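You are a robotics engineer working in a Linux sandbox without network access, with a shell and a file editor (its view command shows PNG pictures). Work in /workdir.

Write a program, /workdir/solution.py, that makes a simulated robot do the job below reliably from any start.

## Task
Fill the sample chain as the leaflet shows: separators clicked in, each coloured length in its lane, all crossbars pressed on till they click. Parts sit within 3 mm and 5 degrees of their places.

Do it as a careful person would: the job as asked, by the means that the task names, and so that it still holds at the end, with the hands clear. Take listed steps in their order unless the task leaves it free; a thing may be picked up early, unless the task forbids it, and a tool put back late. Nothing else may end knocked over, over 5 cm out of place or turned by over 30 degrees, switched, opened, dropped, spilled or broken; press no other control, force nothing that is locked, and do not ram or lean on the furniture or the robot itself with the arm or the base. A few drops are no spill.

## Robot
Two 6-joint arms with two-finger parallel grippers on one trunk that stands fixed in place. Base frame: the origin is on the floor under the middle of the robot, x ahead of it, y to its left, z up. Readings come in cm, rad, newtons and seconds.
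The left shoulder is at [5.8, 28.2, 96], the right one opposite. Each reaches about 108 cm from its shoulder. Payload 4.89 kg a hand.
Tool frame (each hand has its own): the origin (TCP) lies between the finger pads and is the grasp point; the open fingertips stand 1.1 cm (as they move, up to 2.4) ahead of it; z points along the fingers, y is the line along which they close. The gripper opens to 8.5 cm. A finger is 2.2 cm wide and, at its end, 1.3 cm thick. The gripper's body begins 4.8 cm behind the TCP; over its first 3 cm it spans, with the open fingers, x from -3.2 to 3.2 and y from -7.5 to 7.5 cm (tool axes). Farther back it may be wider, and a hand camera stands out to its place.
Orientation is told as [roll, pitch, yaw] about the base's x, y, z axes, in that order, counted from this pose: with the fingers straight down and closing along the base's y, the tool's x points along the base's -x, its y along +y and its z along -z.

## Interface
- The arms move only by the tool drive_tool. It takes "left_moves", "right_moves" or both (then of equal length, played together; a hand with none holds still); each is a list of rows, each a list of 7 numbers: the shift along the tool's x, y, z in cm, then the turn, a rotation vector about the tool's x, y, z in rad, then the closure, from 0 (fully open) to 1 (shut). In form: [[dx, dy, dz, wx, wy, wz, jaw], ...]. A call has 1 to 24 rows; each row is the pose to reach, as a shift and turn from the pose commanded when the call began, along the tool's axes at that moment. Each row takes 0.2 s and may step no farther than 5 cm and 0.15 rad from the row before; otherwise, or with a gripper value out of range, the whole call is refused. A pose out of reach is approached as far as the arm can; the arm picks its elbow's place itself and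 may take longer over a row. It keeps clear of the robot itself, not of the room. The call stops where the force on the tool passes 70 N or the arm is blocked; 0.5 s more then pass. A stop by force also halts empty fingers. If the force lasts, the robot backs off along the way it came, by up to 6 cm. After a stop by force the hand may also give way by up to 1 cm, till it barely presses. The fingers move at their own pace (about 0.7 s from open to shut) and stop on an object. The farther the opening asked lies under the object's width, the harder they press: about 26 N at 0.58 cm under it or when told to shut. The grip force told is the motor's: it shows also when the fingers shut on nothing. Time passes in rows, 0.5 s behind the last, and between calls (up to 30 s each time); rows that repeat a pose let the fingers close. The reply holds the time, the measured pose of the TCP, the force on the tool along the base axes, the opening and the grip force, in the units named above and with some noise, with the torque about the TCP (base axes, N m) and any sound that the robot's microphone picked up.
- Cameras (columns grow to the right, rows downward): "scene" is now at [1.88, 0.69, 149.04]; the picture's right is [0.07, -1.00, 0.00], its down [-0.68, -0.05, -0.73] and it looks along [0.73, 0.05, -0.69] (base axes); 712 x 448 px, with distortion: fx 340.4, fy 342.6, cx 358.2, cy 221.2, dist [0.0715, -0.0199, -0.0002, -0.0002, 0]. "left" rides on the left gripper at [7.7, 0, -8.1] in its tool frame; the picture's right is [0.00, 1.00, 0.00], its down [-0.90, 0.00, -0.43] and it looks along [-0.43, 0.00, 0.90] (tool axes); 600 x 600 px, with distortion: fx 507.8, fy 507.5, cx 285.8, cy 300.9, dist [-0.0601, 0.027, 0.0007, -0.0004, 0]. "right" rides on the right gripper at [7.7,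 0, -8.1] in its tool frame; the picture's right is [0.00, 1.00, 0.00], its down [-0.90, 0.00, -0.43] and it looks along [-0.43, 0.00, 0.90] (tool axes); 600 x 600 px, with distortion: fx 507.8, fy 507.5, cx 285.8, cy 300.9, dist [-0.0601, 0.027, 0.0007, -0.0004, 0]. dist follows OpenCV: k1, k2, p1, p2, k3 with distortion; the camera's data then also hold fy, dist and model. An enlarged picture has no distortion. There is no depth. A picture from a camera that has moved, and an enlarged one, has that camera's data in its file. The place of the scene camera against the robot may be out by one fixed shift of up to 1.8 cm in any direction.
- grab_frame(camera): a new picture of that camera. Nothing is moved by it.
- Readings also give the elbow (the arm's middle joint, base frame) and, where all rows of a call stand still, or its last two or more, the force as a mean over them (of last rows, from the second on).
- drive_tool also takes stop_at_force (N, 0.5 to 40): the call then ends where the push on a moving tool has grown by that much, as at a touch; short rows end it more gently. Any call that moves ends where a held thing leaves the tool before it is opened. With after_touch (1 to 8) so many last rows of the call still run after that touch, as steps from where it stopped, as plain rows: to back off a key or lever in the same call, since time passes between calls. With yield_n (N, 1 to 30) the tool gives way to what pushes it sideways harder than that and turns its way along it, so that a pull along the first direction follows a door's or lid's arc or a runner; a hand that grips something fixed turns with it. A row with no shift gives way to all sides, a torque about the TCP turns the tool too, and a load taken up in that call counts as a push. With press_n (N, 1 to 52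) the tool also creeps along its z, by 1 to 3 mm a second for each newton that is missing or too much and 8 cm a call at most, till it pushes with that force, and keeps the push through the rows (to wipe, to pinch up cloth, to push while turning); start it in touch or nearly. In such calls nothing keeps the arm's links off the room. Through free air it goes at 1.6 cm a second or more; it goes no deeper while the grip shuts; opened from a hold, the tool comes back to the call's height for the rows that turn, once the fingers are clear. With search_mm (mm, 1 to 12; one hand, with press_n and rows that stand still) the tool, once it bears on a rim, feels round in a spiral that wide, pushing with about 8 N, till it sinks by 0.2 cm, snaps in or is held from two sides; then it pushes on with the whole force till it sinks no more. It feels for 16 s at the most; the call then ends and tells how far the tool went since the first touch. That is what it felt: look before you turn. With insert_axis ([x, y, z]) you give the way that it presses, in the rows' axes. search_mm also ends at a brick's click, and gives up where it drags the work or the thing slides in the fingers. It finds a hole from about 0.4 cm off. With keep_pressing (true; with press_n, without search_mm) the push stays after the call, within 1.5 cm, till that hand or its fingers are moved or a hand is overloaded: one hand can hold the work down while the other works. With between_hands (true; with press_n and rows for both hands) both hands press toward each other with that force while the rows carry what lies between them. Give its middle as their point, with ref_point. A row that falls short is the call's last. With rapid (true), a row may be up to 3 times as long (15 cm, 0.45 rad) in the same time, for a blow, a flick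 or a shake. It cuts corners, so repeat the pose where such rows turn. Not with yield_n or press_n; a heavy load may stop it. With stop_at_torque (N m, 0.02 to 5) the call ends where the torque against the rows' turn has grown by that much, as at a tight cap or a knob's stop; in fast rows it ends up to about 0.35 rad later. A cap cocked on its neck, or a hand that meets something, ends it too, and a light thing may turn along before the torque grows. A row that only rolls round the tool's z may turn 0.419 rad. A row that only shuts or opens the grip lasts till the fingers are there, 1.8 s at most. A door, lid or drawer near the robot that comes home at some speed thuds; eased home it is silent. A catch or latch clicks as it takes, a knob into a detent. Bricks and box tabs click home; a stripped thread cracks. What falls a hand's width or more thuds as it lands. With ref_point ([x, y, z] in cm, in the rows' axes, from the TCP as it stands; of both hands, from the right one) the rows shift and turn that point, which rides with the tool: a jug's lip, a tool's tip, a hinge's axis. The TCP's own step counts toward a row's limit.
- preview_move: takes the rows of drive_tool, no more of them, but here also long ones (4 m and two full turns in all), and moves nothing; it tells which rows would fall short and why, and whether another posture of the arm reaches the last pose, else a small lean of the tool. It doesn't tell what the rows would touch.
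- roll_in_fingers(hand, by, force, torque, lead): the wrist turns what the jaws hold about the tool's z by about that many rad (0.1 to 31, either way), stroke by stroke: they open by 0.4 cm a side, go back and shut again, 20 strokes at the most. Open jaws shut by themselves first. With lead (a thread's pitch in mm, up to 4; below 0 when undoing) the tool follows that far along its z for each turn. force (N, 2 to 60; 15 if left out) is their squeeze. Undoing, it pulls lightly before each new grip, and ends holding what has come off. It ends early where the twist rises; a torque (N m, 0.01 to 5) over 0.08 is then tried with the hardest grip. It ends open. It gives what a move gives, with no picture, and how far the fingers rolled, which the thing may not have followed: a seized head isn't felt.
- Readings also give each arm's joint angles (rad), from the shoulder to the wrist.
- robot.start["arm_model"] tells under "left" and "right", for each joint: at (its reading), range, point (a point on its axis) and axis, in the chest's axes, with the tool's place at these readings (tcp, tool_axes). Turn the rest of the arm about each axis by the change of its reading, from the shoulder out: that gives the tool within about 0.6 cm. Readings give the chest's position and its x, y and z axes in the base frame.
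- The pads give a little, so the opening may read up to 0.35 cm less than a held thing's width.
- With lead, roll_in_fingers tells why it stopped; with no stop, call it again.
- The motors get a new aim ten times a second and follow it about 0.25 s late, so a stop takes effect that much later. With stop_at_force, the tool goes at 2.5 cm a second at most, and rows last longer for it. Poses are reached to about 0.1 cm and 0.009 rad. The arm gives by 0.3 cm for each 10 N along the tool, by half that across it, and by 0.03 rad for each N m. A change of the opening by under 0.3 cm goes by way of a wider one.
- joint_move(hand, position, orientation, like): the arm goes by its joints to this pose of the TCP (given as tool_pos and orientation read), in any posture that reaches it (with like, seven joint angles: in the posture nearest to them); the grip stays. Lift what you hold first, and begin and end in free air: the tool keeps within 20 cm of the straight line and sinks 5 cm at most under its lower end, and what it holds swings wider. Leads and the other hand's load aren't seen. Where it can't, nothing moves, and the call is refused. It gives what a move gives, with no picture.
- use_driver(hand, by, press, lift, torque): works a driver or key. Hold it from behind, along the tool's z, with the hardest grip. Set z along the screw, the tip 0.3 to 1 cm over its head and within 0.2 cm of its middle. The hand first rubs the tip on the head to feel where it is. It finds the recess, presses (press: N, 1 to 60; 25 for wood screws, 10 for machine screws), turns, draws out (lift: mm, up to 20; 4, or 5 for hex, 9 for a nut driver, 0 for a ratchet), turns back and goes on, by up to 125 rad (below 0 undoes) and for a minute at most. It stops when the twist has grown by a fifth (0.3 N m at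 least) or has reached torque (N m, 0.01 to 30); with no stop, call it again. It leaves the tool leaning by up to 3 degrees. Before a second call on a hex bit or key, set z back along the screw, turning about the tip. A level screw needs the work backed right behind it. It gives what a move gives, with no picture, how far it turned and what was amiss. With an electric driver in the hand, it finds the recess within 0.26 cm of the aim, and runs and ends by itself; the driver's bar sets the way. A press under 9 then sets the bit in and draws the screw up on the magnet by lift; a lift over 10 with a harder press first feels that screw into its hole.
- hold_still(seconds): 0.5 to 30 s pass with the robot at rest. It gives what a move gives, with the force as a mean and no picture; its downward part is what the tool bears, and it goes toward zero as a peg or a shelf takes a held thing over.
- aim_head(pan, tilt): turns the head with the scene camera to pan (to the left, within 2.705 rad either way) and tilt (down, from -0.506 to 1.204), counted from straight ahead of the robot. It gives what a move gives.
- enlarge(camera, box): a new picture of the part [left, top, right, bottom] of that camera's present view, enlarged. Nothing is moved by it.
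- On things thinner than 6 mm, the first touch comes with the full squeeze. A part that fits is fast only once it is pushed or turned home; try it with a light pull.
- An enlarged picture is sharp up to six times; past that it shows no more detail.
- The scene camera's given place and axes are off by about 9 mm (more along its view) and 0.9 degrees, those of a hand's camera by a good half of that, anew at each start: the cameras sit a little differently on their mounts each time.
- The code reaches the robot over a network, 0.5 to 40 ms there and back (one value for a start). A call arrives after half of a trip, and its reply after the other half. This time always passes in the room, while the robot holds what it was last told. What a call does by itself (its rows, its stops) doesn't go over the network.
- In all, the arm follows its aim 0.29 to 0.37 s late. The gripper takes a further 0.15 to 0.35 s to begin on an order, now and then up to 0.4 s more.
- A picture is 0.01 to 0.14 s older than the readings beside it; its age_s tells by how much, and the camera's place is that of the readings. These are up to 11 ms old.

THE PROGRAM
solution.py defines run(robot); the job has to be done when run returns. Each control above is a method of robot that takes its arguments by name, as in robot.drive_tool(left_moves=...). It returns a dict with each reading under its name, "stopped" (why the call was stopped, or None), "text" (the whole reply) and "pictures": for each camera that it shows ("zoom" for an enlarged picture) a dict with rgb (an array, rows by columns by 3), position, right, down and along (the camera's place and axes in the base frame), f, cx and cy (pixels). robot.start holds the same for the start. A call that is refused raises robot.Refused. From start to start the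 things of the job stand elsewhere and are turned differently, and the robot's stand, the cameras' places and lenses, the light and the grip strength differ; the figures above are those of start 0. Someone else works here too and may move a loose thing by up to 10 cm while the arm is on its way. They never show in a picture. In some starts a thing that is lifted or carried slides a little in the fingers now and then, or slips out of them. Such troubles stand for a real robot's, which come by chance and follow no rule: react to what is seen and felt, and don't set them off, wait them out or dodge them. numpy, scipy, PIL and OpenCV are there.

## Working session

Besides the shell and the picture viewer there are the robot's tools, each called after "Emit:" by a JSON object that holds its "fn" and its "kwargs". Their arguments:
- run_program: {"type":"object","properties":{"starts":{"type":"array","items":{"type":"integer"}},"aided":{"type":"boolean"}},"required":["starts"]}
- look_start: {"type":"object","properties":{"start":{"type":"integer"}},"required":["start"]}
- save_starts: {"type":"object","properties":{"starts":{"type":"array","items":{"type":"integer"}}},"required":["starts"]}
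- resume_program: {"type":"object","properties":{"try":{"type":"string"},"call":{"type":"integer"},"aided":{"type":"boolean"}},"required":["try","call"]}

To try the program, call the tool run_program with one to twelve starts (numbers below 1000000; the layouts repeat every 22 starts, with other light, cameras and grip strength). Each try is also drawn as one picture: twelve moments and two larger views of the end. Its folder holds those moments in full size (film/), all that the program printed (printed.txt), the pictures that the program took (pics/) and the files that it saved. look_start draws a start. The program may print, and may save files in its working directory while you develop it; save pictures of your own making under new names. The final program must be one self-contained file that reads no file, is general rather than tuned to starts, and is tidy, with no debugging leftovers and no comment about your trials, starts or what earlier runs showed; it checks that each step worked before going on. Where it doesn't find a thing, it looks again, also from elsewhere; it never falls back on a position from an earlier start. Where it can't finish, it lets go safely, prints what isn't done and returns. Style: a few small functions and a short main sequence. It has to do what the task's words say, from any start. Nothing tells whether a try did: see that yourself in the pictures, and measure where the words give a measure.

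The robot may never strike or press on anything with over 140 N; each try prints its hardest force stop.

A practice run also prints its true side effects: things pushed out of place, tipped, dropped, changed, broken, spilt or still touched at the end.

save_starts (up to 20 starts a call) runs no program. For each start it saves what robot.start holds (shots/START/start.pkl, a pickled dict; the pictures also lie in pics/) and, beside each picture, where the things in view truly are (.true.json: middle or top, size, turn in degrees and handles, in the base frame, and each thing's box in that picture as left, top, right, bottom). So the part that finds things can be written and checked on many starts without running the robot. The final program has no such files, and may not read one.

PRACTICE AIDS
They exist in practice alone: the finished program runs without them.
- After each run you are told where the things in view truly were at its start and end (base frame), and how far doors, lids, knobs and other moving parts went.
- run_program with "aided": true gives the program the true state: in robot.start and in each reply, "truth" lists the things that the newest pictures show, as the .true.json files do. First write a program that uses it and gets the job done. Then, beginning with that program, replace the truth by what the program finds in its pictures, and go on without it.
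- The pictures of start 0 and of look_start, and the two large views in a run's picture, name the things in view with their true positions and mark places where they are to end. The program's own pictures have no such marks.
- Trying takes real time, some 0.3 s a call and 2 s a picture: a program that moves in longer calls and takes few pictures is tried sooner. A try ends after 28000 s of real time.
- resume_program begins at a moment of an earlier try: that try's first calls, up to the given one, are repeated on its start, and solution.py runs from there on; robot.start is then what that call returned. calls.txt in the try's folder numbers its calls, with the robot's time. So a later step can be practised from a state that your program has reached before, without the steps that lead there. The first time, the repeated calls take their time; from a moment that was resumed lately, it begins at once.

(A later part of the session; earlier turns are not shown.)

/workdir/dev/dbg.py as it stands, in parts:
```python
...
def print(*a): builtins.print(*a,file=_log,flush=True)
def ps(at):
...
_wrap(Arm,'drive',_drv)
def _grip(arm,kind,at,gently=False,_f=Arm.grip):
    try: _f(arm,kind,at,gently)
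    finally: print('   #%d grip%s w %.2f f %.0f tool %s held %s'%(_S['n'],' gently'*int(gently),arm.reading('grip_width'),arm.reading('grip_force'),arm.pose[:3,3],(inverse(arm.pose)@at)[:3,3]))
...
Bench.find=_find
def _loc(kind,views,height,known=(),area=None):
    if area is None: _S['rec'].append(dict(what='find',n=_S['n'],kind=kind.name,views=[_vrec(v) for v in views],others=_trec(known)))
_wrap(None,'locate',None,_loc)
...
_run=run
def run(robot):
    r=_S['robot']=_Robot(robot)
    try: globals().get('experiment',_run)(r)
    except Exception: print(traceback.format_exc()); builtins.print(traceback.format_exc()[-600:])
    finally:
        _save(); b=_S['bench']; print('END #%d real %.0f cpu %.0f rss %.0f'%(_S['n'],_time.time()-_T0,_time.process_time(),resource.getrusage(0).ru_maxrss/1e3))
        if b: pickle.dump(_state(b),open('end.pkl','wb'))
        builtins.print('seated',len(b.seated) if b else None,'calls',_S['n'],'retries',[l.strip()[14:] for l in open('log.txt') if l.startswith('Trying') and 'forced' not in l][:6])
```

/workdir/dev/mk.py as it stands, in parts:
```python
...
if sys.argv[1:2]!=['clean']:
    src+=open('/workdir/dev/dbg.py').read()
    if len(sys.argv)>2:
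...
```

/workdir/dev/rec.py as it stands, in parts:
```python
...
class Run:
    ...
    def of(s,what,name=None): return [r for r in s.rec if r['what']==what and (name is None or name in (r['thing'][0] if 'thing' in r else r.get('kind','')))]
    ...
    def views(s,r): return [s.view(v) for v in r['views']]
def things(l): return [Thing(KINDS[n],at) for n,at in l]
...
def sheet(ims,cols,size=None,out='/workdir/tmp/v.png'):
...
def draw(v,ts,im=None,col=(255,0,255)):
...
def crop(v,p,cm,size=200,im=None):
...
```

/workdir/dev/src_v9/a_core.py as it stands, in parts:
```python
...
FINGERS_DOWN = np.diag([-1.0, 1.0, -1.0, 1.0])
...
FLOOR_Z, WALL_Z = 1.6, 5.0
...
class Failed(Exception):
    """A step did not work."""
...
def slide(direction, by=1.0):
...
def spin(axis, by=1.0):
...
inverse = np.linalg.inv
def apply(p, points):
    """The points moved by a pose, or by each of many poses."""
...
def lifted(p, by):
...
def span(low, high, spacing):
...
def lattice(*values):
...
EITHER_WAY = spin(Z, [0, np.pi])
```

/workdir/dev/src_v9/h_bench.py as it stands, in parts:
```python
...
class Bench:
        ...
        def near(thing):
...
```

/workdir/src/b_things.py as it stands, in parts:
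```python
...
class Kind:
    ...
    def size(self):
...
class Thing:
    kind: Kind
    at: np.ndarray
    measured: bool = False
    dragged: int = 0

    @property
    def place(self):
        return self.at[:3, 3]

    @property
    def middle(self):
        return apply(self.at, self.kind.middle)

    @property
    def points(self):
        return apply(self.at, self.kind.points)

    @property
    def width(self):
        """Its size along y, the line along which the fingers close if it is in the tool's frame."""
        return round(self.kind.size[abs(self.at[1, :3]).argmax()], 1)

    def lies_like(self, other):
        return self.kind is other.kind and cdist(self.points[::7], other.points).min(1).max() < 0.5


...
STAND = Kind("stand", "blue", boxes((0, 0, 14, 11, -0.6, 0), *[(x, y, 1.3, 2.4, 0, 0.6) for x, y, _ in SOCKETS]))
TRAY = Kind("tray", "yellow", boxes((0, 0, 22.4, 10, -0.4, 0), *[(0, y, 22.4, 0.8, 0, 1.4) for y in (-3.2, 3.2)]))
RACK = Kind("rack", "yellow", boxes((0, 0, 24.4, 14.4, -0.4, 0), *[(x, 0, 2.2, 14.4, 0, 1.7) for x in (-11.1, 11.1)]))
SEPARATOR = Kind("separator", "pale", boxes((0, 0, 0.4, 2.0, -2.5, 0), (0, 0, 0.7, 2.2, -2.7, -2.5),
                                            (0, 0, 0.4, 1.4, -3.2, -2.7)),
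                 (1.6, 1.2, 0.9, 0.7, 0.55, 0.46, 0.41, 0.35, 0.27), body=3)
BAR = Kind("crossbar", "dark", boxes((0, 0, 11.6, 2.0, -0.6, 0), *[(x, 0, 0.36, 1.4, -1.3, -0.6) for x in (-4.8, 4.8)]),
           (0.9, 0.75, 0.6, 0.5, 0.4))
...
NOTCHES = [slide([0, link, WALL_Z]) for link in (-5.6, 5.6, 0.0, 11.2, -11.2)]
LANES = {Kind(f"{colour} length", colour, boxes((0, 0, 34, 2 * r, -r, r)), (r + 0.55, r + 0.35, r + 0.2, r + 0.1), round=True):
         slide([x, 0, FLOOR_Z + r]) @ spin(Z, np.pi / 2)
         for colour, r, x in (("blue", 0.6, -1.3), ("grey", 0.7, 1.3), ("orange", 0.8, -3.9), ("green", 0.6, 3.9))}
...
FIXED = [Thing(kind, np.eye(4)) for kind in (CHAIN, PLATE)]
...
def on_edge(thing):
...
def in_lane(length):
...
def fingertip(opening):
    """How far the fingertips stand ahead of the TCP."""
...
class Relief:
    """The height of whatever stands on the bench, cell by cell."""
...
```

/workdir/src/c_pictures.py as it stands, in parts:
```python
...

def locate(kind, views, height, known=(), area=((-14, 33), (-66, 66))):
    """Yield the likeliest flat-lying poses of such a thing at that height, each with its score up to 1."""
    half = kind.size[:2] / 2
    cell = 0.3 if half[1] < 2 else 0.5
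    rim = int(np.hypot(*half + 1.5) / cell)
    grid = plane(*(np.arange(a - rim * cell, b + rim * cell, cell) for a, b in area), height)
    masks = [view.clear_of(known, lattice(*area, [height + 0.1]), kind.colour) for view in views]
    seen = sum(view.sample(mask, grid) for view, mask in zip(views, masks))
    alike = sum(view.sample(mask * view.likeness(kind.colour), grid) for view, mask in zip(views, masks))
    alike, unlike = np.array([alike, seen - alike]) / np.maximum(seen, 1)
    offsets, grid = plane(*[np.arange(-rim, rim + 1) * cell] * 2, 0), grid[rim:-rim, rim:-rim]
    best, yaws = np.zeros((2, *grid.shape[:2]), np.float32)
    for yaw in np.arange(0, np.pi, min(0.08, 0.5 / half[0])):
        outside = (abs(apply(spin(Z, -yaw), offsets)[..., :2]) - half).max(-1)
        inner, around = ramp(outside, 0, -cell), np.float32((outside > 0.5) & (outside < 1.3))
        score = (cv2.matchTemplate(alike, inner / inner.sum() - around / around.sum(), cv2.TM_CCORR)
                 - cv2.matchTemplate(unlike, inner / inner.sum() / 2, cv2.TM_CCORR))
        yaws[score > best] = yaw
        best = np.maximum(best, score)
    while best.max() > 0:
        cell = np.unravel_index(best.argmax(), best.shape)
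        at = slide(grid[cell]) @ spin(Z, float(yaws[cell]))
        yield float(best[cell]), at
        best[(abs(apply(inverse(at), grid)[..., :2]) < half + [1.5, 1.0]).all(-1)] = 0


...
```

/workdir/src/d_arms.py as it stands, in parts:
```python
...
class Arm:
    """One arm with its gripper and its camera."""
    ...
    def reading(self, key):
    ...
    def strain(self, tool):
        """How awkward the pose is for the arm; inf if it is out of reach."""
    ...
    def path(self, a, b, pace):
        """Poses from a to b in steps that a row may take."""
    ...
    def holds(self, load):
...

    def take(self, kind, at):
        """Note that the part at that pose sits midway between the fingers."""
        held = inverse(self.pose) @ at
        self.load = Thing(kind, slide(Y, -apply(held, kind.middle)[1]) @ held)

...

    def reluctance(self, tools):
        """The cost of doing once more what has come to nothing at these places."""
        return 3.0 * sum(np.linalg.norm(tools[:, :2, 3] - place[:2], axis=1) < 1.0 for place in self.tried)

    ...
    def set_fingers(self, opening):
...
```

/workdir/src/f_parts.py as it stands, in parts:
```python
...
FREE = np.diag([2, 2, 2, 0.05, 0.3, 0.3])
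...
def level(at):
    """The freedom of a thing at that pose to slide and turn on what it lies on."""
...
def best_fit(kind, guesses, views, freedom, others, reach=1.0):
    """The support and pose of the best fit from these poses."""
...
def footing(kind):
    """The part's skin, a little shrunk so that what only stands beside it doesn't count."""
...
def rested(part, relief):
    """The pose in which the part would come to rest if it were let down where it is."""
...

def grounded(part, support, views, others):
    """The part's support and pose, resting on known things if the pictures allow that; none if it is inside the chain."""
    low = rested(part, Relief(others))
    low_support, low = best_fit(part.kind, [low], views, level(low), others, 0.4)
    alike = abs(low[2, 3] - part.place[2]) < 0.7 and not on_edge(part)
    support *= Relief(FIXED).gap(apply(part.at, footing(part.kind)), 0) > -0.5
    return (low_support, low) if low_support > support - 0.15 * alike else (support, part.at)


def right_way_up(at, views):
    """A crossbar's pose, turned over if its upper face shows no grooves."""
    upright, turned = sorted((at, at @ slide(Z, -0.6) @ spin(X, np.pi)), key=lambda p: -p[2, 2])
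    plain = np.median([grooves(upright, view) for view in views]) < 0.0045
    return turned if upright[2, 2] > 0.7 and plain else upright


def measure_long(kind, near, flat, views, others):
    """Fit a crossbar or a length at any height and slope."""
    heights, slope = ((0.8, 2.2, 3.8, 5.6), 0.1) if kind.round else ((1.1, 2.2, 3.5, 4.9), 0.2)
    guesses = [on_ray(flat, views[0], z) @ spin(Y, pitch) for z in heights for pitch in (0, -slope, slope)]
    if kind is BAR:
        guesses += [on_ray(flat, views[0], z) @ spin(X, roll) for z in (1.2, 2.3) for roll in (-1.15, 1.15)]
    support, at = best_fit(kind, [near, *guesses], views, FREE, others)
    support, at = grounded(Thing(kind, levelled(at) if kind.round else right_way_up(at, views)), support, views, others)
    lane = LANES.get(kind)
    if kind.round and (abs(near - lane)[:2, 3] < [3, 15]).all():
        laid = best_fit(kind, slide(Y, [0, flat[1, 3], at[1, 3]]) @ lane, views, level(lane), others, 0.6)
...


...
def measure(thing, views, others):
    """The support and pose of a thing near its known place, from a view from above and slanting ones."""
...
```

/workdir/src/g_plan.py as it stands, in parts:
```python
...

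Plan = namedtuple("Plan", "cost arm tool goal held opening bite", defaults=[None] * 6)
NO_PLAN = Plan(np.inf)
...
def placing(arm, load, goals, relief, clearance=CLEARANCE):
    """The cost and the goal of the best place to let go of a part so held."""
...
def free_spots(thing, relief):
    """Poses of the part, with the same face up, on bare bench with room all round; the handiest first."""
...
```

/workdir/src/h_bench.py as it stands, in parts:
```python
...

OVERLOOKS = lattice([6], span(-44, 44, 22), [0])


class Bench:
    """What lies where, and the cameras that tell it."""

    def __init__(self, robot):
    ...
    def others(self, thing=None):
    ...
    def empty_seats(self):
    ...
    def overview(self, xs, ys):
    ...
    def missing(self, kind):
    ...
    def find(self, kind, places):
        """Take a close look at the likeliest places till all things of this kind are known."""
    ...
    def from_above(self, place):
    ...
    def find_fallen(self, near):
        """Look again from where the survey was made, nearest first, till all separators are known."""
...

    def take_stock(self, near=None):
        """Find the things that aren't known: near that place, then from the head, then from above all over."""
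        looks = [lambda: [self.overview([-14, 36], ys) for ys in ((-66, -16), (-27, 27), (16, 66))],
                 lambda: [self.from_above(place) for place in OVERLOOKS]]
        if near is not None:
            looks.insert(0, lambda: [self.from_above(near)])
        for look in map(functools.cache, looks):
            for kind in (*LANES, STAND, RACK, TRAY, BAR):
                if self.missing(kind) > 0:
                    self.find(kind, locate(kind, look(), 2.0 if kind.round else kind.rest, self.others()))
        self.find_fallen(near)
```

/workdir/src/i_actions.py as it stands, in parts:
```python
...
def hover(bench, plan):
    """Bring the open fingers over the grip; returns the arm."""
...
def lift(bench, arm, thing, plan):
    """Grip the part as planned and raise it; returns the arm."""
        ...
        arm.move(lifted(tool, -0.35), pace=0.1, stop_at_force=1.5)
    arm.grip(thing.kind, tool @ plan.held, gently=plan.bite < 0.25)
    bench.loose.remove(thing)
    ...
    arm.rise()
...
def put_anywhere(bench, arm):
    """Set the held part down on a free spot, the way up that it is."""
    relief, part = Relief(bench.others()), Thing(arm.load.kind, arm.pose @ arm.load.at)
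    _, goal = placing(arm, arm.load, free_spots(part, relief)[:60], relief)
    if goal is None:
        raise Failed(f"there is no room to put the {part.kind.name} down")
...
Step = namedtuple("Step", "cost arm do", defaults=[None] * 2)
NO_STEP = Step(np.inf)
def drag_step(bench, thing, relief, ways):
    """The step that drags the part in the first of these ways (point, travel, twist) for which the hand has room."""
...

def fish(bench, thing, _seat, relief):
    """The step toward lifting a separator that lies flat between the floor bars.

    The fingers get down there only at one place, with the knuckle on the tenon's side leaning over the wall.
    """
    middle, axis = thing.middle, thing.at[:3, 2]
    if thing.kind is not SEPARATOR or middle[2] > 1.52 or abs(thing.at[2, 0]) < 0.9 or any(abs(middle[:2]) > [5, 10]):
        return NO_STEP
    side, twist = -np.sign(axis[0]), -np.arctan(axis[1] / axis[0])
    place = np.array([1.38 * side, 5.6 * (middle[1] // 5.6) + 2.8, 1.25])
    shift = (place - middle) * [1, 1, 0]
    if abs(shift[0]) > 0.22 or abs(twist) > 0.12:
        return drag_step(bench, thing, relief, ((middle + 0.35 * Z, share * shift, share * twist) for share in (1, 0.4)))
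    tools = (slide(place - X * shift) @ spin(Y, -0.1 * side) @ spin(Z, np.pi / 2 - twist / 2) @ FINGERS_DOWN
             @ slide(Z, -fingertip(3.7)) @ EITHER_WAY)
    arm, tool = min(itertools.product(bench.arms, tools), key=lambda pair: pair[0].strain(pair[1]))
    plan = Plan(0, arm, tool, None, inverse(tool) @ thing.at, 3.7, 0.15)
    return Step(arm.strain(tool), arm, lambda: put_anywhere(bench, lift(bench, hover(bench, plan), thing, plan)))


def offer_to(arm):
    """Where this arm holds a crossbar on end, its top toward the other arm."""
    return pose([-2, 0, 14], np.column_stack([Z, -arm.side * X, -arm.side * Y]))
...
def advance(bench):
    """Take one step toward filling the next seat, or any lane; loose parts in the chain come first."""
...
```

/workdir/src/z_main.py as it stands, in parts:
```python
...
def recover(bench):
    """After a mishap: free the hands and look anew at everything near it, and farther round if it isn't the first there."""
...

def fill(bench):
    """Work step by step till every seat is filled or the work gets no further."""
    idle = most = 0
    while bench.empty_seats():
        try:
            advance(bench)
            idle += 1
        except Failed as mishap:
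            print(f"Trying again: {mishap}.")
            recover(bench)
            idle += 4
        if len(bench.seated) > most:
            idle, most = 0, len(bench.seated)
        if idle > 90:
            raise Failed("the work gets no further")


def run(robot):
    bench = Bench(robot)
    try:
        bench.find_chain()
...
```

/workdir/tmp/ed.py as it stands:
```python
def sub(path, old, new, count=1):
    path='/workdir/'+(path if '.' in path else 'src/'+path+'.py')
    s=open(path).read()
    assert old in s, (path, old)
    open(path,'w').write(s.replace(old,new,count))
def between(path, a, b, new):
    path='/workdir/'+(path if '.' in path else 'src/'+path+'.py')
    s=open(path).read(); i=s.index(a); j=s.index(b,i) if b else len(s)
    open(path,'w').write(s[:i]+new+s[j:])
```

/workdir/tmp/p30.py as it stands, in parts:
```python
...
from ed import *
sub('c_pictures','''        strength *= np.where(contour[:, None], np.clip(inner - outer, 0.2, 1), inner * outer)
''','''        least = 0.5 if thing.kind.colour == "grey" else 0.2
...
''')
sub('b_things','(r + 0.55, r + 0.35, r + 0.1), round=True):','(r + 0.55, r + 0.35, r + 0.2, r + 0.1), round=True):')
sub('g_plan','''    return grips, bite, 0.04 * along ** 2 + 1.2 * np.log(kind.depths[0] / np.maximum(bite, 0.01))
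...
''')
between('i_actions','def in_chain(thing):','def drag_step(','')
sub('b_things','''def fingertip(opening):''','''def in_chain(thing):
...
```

View /workdir/tmp/v.png

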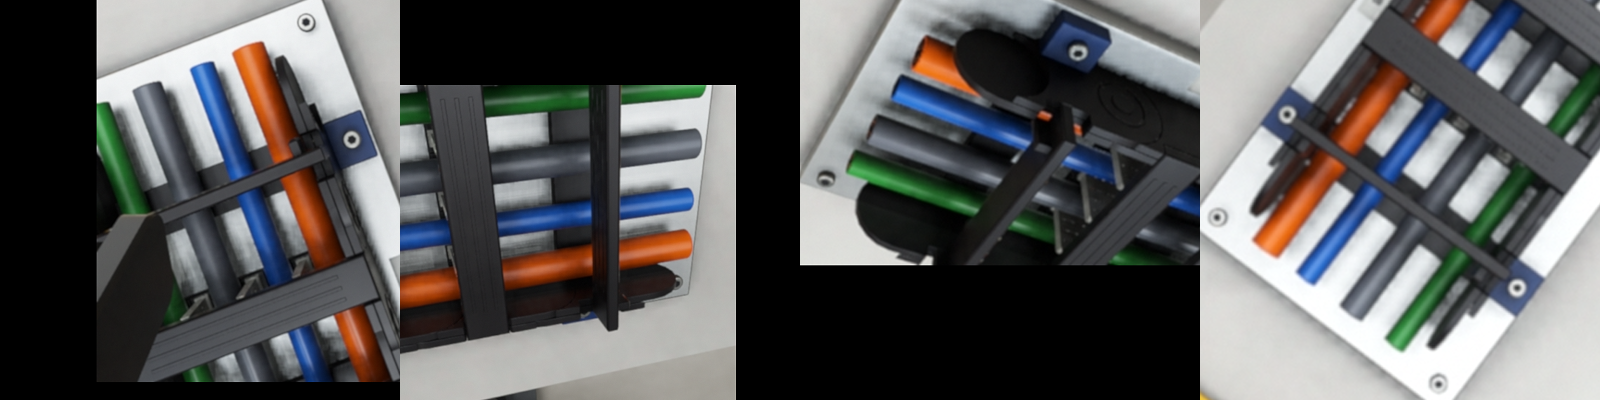

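```bash
cd /workdir; cp -r src dev/src_v10; sed -n 523,531p runs/026_start104/calls.txt; cat > tmp/p31.py <<'EOF'
import sys; sys.path.insert(0,'/workdir/tmp')
from ed import *
# --- crossbars on top of the chain
between('f_parts','def grounded(','def right_way_up(','''def grounded(part, support, views, others):
    """The part's support and pose, resting on known things if the pictures allow that; none if it is inside the chain."""
    low = rested(part, Relief(others))
    low_support, low = best_fit(part.kind, [low], views, level(low), others, 0.4)
    alike = abs(low[2, 3] - part.place[2]) < 0.7 and not on_edge(part)
    laid = [thing for thing in others if thing.kind.round and in_lane(thing)]
    solid, slack = (FIXED, 0.5) if part.kind.round else (FIXED + laid, 0.85)
    support *= Relief(solid).gap(apply(part.at, footing(part.kind)), 0) > -slack
    return (low_support, low) if low_support > support - 0.15 * alike else (support, part.at)


''')
sub('f_parts','''    support, at = best_fit(kind, [near, *guesses], views, FREE, others)
''','''        if near[2, 3] > WALL_Z - 0.5:
            guesses += [near @ slide([0, y, 0.5]) @ spin(X, roll) for y in (-1.3, 0, 1.3) for roll in span(-1.6, 1.6, 0.8)]
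    support, at = best_fit(kind, [near, *guesses], views, FREE, others)
''')
between('h_bench','    def take_stock(',None,'''    def take_stock(self, near=None):
        """Find the things that aren't known: near that place, from the head, from above all over, and at their seats."""
        looks = [lambda: [self.overview([-14, 36], ys) for ys in ((-66, -16), (-27, 27), (16, 66))],
                 lambda: [self.from_above(place) for place in OVERLOOKS]]
        if near is not None:
            looks.insert(0, lambda: [self.from_above(near)])
        for look in map(functools.cache, looks):
            for kind, height, area in HAUNTS:
                if self.missing(kind) > 0:
                    self.find(kind, locate(kind, look(), height, self.others(), area))
        for kind, seat in self.empty_seats():
            if kind is not SEPARATOR:
                self.find(kind, [(1.0, seat.copy())])
        self.find_fallen(near)
''')
sub('h_bench','''OVERLOOKS = lattice([6], span(-44, 44, 22), [0])
''','''OVERLOOKS = lattice([6], span(-44, 44, 22), [0])

# What is looked for, at what height, and within what ranges of x and y.
HAUNTS = [(kind, 2.0 if kind.round else kind.rest, ((-14, 33), (-66, 66))) for kind in (*LANES, STAND, RACK, TRAY, BAR)]
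HAUNTS += [(BAR, WALL_Z + 0.6, ((-7, 7), (-17, 17)))]
''')
sub('c_pictures','def locate(kind, views, height, known=(), area=((-14, 33), (-66, 66))):','def locate(kind, views, height, known, area):')
sub('dev/dbg.py','''def _loc(kind,views,height,known=(),area=None):
    if area is None: _S''','''def _loc(kind,views,height,known=(),area=None):
    if area[1][1]-area[1][0]>20: _S''')
# --- ledge pinch
sub('b_things','''    dragged: int = 0
''','''    dragged: int = 0
    pinched: float = 0.0
''')
sub('b_things','''        """Its size along y, the line along which the fingers close if it is in the tool's frame."""
        return round(self.kind.size[abs(self.at[1, :3]).argmax()], 1)
''','''        """What the fingers have between them if it is in the tool's frame: a pinched bit, or else its whole size."""
        return self.pinched or round(self.kind.size[abs(self.at[1, :3]).argmax()], 1)
''')
between('d_arms','    def take(self, kind, at):','    def reluctance(','''    def take(self, kind, at, pinched=0.0):
        """Note that the part at that pose, or else a pinched bit of it, sits midway between the fingers."""
        held = inverse(self.pose) @ at
        self.load = Thing(kind, slide(Y, 0 if pinched else -apply(held, kind.middle)[1]) @ held, pinched=pinched)

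    def grip(self, kind, at, gently=False, pinched=0.0):
        """Shut the fingers on the part; gently where the pads get so little of it that they would ride over it."""
        part = Thing(kind, inverse(self.pose) @ at, pinched=pinched)
        self.set_fingers(part.width - 0.28 if gently else 0.0)
        if gently and self.reading("grip_force") < 5.5:
            self.set_fingers(part.width - 0.48)
        if not self.holds(part):
            raise Failed(f"the fingers missed the {kind.name}")
        self.take(kind, at, pinched)

''')
sub('g_plan','''Plan = namedtuple("Plan", "cost arm tool goal held opening bite", defaults=[None] * 6)''','''Plan = namedtuple("Plan", "cost arm tool goal held opening bite pinched", defaults=[None] * 6 + [0.0])''')
sub('i_actions','''    arm.grip(thing.kind, tool @ plan.held, gently=plan.bite < 0.25)''','''    arm.grip(thing.kind, tool @ plan.held, plan.bite < 0.25, plan.pinched)''')
sub('i_actions','''    _, goal = placing(arm, arm.load, free_spots(part, relief)[:60], relief)
''','''    spots = free_spots(part, relief)[:60]
    _, goal = placing(arm, arm.load, np.vstack([lifted(spots, by) for by in (0, 0.35, 0.7)]), relief)
''')
between('i_actions','def fish(','def offer_to(','''def fish(bench, thing, _seat, relief):
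    """The step toward lifting a separator that lies flat between the floor bars.

    The fingers pinch it from the tenon's end to the foot's ledge, with the hand leaning so that one finger rests on
    the blade. The knuckles fit between the walls only where the foot is near the chain's middle.
    """
    middle, axis, foot = thing.middle, thing.at[:3, 2], apply(thing.at, -2.85 * Z)
    if thing.kind is not SEPARATOR or middle[2] > 1.52 or abs(thing.at[2, 0]) < 0.9 or any(abs(middle[:2]) > [5, 10]):
        return NO_STEP
    side, twist, gap = np.sign(axis[0]), -np.arctan(axis[1] / axis[0]), 5.6 * (middle[1] // 5.6) + 2.8
    shift = np.array([0.95 * side - foot[0], gap - middle[1], 0])
    if abs(shift[0]) > 0.5 or abs(twist) > 0.2:
        ways = ((middle + 0.35 * Z, share * shift * [1.7, 1, 0], share * twist) for share in (1, 0.6, 0.25))
        return drag_step(bench, thing, relief, ways)
    tools = (slide([foot[0], gap, 1.38]) @ spin(Y, -0.2 * side) @ spin(Z, np.pi / 2 - twist / 2) @ FINGERS_DOWN
             @ slide(Z, -fingertip(1.5)) @ EITHER_WAY)
    arm, tool = min(itertools.product(bench.arms, tools), key=lambda pair: pair[0].strain(pair[1]))
    plan = Plan(0, arm, tool, None, inverse(tool) @ thing.at, opening=1.5, bite=0.15, pinched=0.7)
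    return Step(arm.strain(tool), arm, lambda: put_anywhere(bench, lift(bench, hover(bench, plan), thing, plan)))


''')
between('z_main','def fill(bench):','def run(','''def fill(bench):
    """Work step by step till every seat is filled or the work gets no further."""
    idle = most = 0
    while bench.empty_seats():
        if idle > 120:
            raise Failed("the work gets no further")
        try:
            advance(bench)
            idle += 1
        except Failed as mishap:
            if idle > 90:
                raise
            print(f"Trying again: {mishap}.")
            recover(bench)
            idle += 4
        if len(bench.seated) > most:
            idle, most = 0, len(bench.seated)


''')
sub('dev/dbg.py','''def _grip(arm,kind,at,gently=False,_f=Arm.grip):
    try: _f(arm,kind,at,gently)''','''def _grip(arm,kind,at,gently=False,pinched=0.0,_f=Arm.grip):
    try: _f(arm,kind,at,gently,pinched)''')
EOF
python3 tmp/p31.py; python3 dev/mk.py; cat > tmp/b1.py <<'EOF'
exec(open('/workdir/dev/rec.py').read())
R=Run('026_start104')
M=[r for r in R.of('measure','crossbar') if r['n']>540 and np.linalg.norm(r['thing'][1][:2,3]-[0,-11])<12][:4]; ims=[]
for m in M:
    vs=R.views(m); oth=things(m['others']); t=time.time()
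    s,at=measure(Thing(BAR,NOTCHES[4]),vs,oth); print(m['n'],s,ps(at),time.time()-t)
    ims+=[crop(v,np.array([0,-11.2,5.]),16,330,draw(v,[Thing(BAR,at)])) for v in vs]
sheet(ims,6)
# the fish pose: which finger is lower, and how the model hand lies
for side in (1,-1):
    tool=slide([0.95*side,2.8,1.38])@spin(Y,-0.2*side)@spin(Z,np.pi/2)@FINGERS_DOWN@slide(Z,-fingertip(1.5))
    print(side,apply(tool,[[0,.75,fingertip(1.5)],[0,-.75,fingertip(1.5)]]))
EOF
OMP_NUM_THREADS=1 python3 tmp/b1.py
```

```text
523 1117.2 s drive_tool
524 1117.2 s enlarge
525 1118.8 s drive_tool
526 1120.2 s drive_tool
527 1121.0 s drive_tool
528 1121.8 s drive_tool
529 1122.7 s drive_tool
530 1140.4 s drive_tool
531 1141.6 s drive_tool
1689 lines
547 0.4904722826194174 (0.12 -11.49 5.46 | yaw 1 xz 0.01 yz 1.00 zz 0.01) 6.694415330886841
555 0.5582166352349011 (-0.45 -11.54 5.49 | yaw 1 xz 0.04 yz 1.00 zz 0.00) 6.155517339706421
647 0.5097252259170905 (0.12 -11.48 5.43 | yaw 1 xz 0.00 yz 1.00 zz 0.01) 6.201316833496094
655 0.5559631843076542 (-0.46 -11.53 5.45 | yaw 1 xz 0.03 yz 1.00 zz 0.00) 5.902031183242798
1 [[0.21 2.8  1.23]
 [1.69 2.8  1.53]]
-1 [[-1.69  2.8   1.53]
 [-0.21  2.8   1.23]]
```

View /workdir/tmp/v.png

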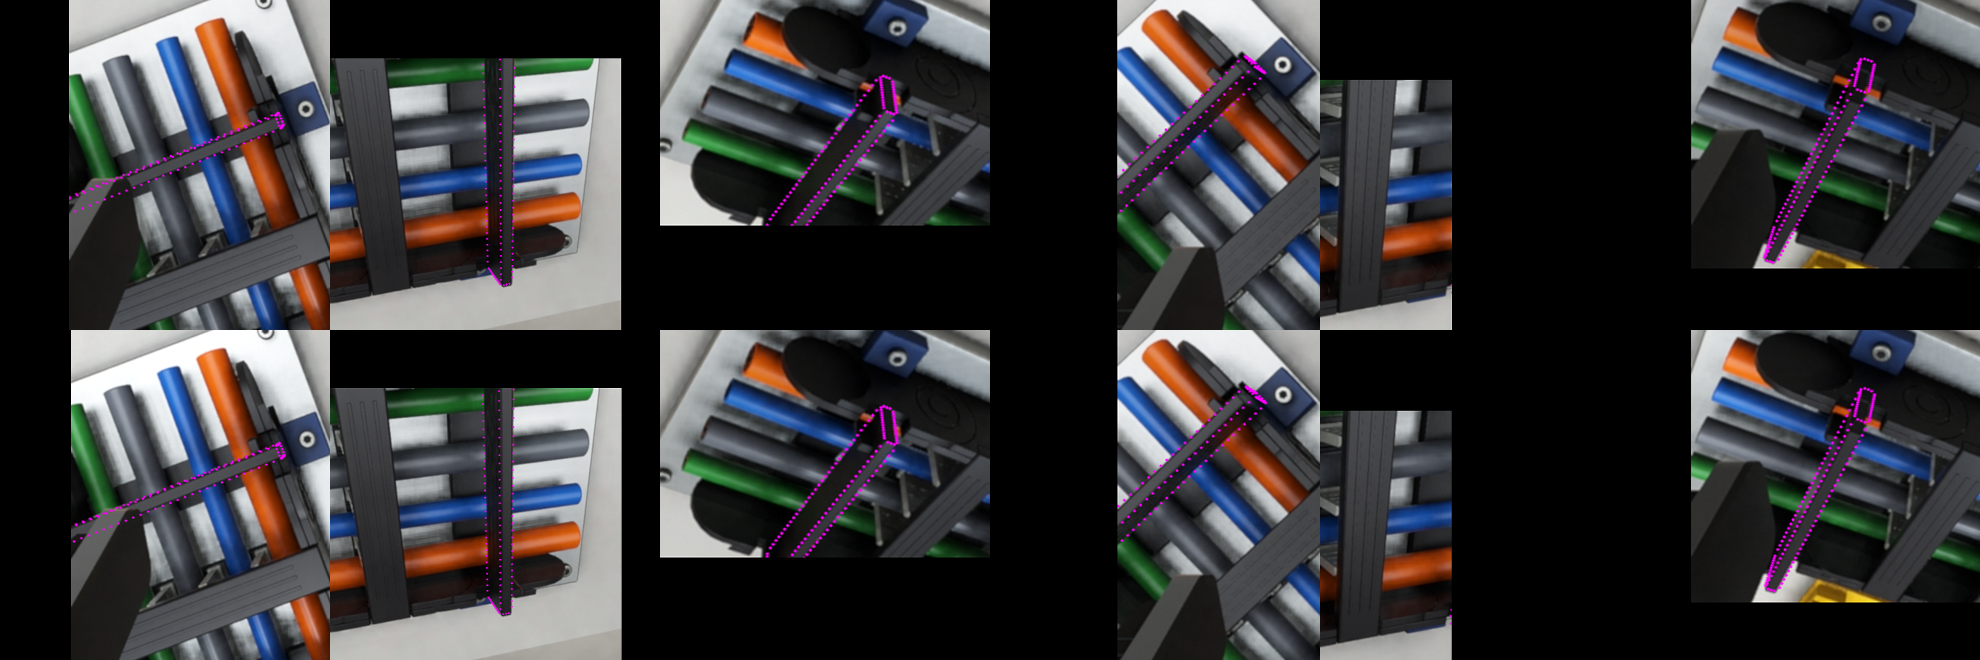

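```bash
cd /workdir; ls; wc -l src/*.py; cat dev/e19.py; cat dev/mk.py
```

```text
dev
pics
runs
shots
solution.py
src
start0
tmp
   96 src/a_core.py
  191 src/b_things.py
  218 src/c_pictures.py
  184 src/d_arms.py
   91 src/e_chain.py
  192 src/f_parts.py
  124 src/g_plan.py
  139 src/h_bench.py
  293 src/i_actions.py
   60 src/z_main.py
 1588 total

RNG=np.random.default_rng()
def loose_truth(eye):
    return [(apply(inverse(eye.chain),t['centre'])*[1,1,0]+Z*(t['centre'][2]-74),t) for t in _S['robot'].truth if t['name']=='separator']
def tipz(arm): return apply(arm.pose,Z*fingertip(float(arm.reading('grip_width'))))[2]
def where(arm,near):
    arm.look(); return min(loose_truth(arm.eye),key=lambda p:np.linalg.norm(p[0][:2]-near[:2]),default=(np.zeros(3),{'tilt':-1}))
def say(*a): print(*a); builtins.print(*a)
def ledge_trial(bench,arm,th,roll,delta,press,w=1.5):
    out=unit(-th.at[:3,2]*[1,1,0]); mid=apply(th.at,-2.85*Z); mid[2]=1.45; mid[1]=5.6*(mid[1]//5.6)+2.8
    T=slide(mid)@spin(Z,np.arctan2(out[1],out[0])-np.pi/2)@spin(X,-roll)@FINGERS_DOWN@slide(Z,-fingertip(w)); tool=min(T@EITHER_WAY,key=arm.strain)
    arm.opening=w; arm.go(tool); arm.move(lifted(tool,0.9),pace=0.5,stop_at_force=3); arm.settle(lifted(tool,0.9))
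    st=arm.move(lifted(tool,-0.45),pace=0.1,stop_at_force=1.5); z0=tipz(arm); off=arm.pose[:2,3]-tool[:2,3]; P=lifted(arm.pose,-press)
    if press: arm.move(P,P)
    arm.opening=0.7-delta; arm.drive([arm.pose]*3); w1=float(arm.reading('grip_width')); g1=float(arm.reading('grip_force')); z1=tipz(arm); F=arm.reading('wrist_force')
    s1=arm.move(lifted(P,1.0),pace=0.25); L1=where(arm,mid); w2=float(arm.reading('grip_width')); g2=float(arm.reading('grip_force')); L=L1; s2=s3=None
    if L1[0][2]>1.8:
        s2=arm.move(lifted(P,5.5),pace=1.2); L=where(arm,mid)
    say('TRIAL r%.2f d%.2f p%.2f %s%s at %s off %s z %.2f %.2f Fz %.1f w %.2f %.2f grip %.1f %.1f low %s %s high %s %s'%(roll,delta,press,'UP' if L1[0][2]>1.8 else 'no','+HELD' if L[0][2]>4 else '',mid[:2],off,z0,z1,F[2],w1,w2,g1,g2,L1[0],L1[1]['tilt'],L[0],L[1]['tilt']),bool(s1),bool(s2))
    arm.move(lifted(P,0.9),pace=0.6,stop_at_force=2); arm.move(lifted(P,0.15),pace=0.15,stop_at_force=1.5); arm.set_fingers(w); arm.move(lifted(P,2),pace=1); arm.rise()
def bring(bench,arm,th):
    for k in range(6):
        if not bench.inspect(th,arm): raise Failed('not found')
        if abs(th.at[2,0])<0.9 or th.middle[2]>1.52: raise Failed('not flat '+ps(th.at))
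        side=-np.sign(th.at[0,2]); off=-1.1*side-apply(th.at,-2.85*Z)[0]; twist=-np.arctan(th.at[1,2]/th.at[0,2])
        if abs(off)<0.6 and abs(twist)<0.25: return
        p=first_of(plan_drag(arm,Relief(bench.others(th)),th.middle+0.35*Z,off*X*s,twist*s) for s in (1.6,1,0.5))
        if not p.arm: raise Failed('no drag')
        drag(bench,th,p); bench.tried.clear()
TRIALS=[(0.2,0.28,0),(0.12,0.28,0),(0.2,0.28,0.08),(0.28,0.28,0),(0.2,0.45,0),(0.2,0.18,0.04)]
def plant(bench,y,side):
    th=next(t for t in bench.loose if t.kind is SEPARATOR and not in_chain(t))
    goal=slide([-1.6*side,y,1.1])@spin(Z,RNG.uniform(-.1,.1))@spin(Y,0.3*side)@slide(Z,3.2)
    plan=plan_grip(bench.arms,th,goal@EITHER_WAY,Relief(bench.others(th)),[0],span(-0.4,0.4,0.2)); arm=pick(bench,th,plan); put_down(bench,arm,plan.goal); th=bench.loose[-1]
    th.at=slide([-0.2*side,y,3.0]); return arm,th
def experiment(robot):
    bench=resumed(robot); next(t for t in bench.loose if t.kind is SEPARATOR and in_chain(t)).at=slide([-0.22,10.78,2.06])@spin(X,-1.3)@spin(Z,np.pi/2)
    arm,th=plant(bench,2.8,1)
    try:
        for trial in TRIALS:
            bring(bench,arm,th); ledge_trial(bench,arm,th,*trial)
    except Failed as e: say('failed',e)
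import sys,glob,re
# mk.py clean | mk.py [exp.py [run ncall]]
src=''.join(open(f).read() for f in sorted(glob.glob('/workdir/src/*.py')))
if sys.argv[1:2]!=['clean']:
    src+=open('/workdir/dev/dbg.py').read()
    if len(sys.argv)>2:
        import pickle,json,numpy as np
        run,n=sys.argv[2],int(sys.argv[3])
        st=[r for r in pickle.load(open(f'/workdir/runs/{run}/rec.pkl','rb')) if r['what']=='state' and r['n']==n][-1]
        lens={c:json.load(open(f'/workdir/runs/{run}/pics/000_{c}.json')) for c in('left','right','scene')}
        import base64
        src+=f'''
import base64
ST=pickle.loads(base64.b64decode({base64.b64encode(pickle.dumps(st))!r}))
LENS={lens!r}
def resumed(robot):
    robot.start=dict(robot.start); robot.start.update(robot.hold_still(seconds=0.5))
    robot.start['pictures']={{c:dict(l,rgb=np.zeros((448,712,3) if c=='scene' else (600,600,3),np.uint8)) for c,l in LENS.items()}}
    b=Bench(robot); _S['n']+=ST['n']
    for e in [b.head]+[a.eye for a in b.arms]: e.chain,e.mount,e.tint=ST['cal'][e.name]
    for a,o in zip(b.arms,ST['opening']): a.opening=o
    b.head_told=ST['told']; b.loose,b.seated=([Thing(KINDS[n],at) for n,at in ST[k]] for k in('loose','seated'))
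    for t in b.seated: t.at=min((s for k,s in SEATS if k is t.kind),key=lambda s:abs(s-t.at).sum())
    return b
'''
    if len(sys.argv)>1: src+=open(sys.argv[1]).read()
open('/workdir/solution.py','w').write(src); compile(src,'solution.py','exec'); print(len(src.splitlines()),'lines')
```

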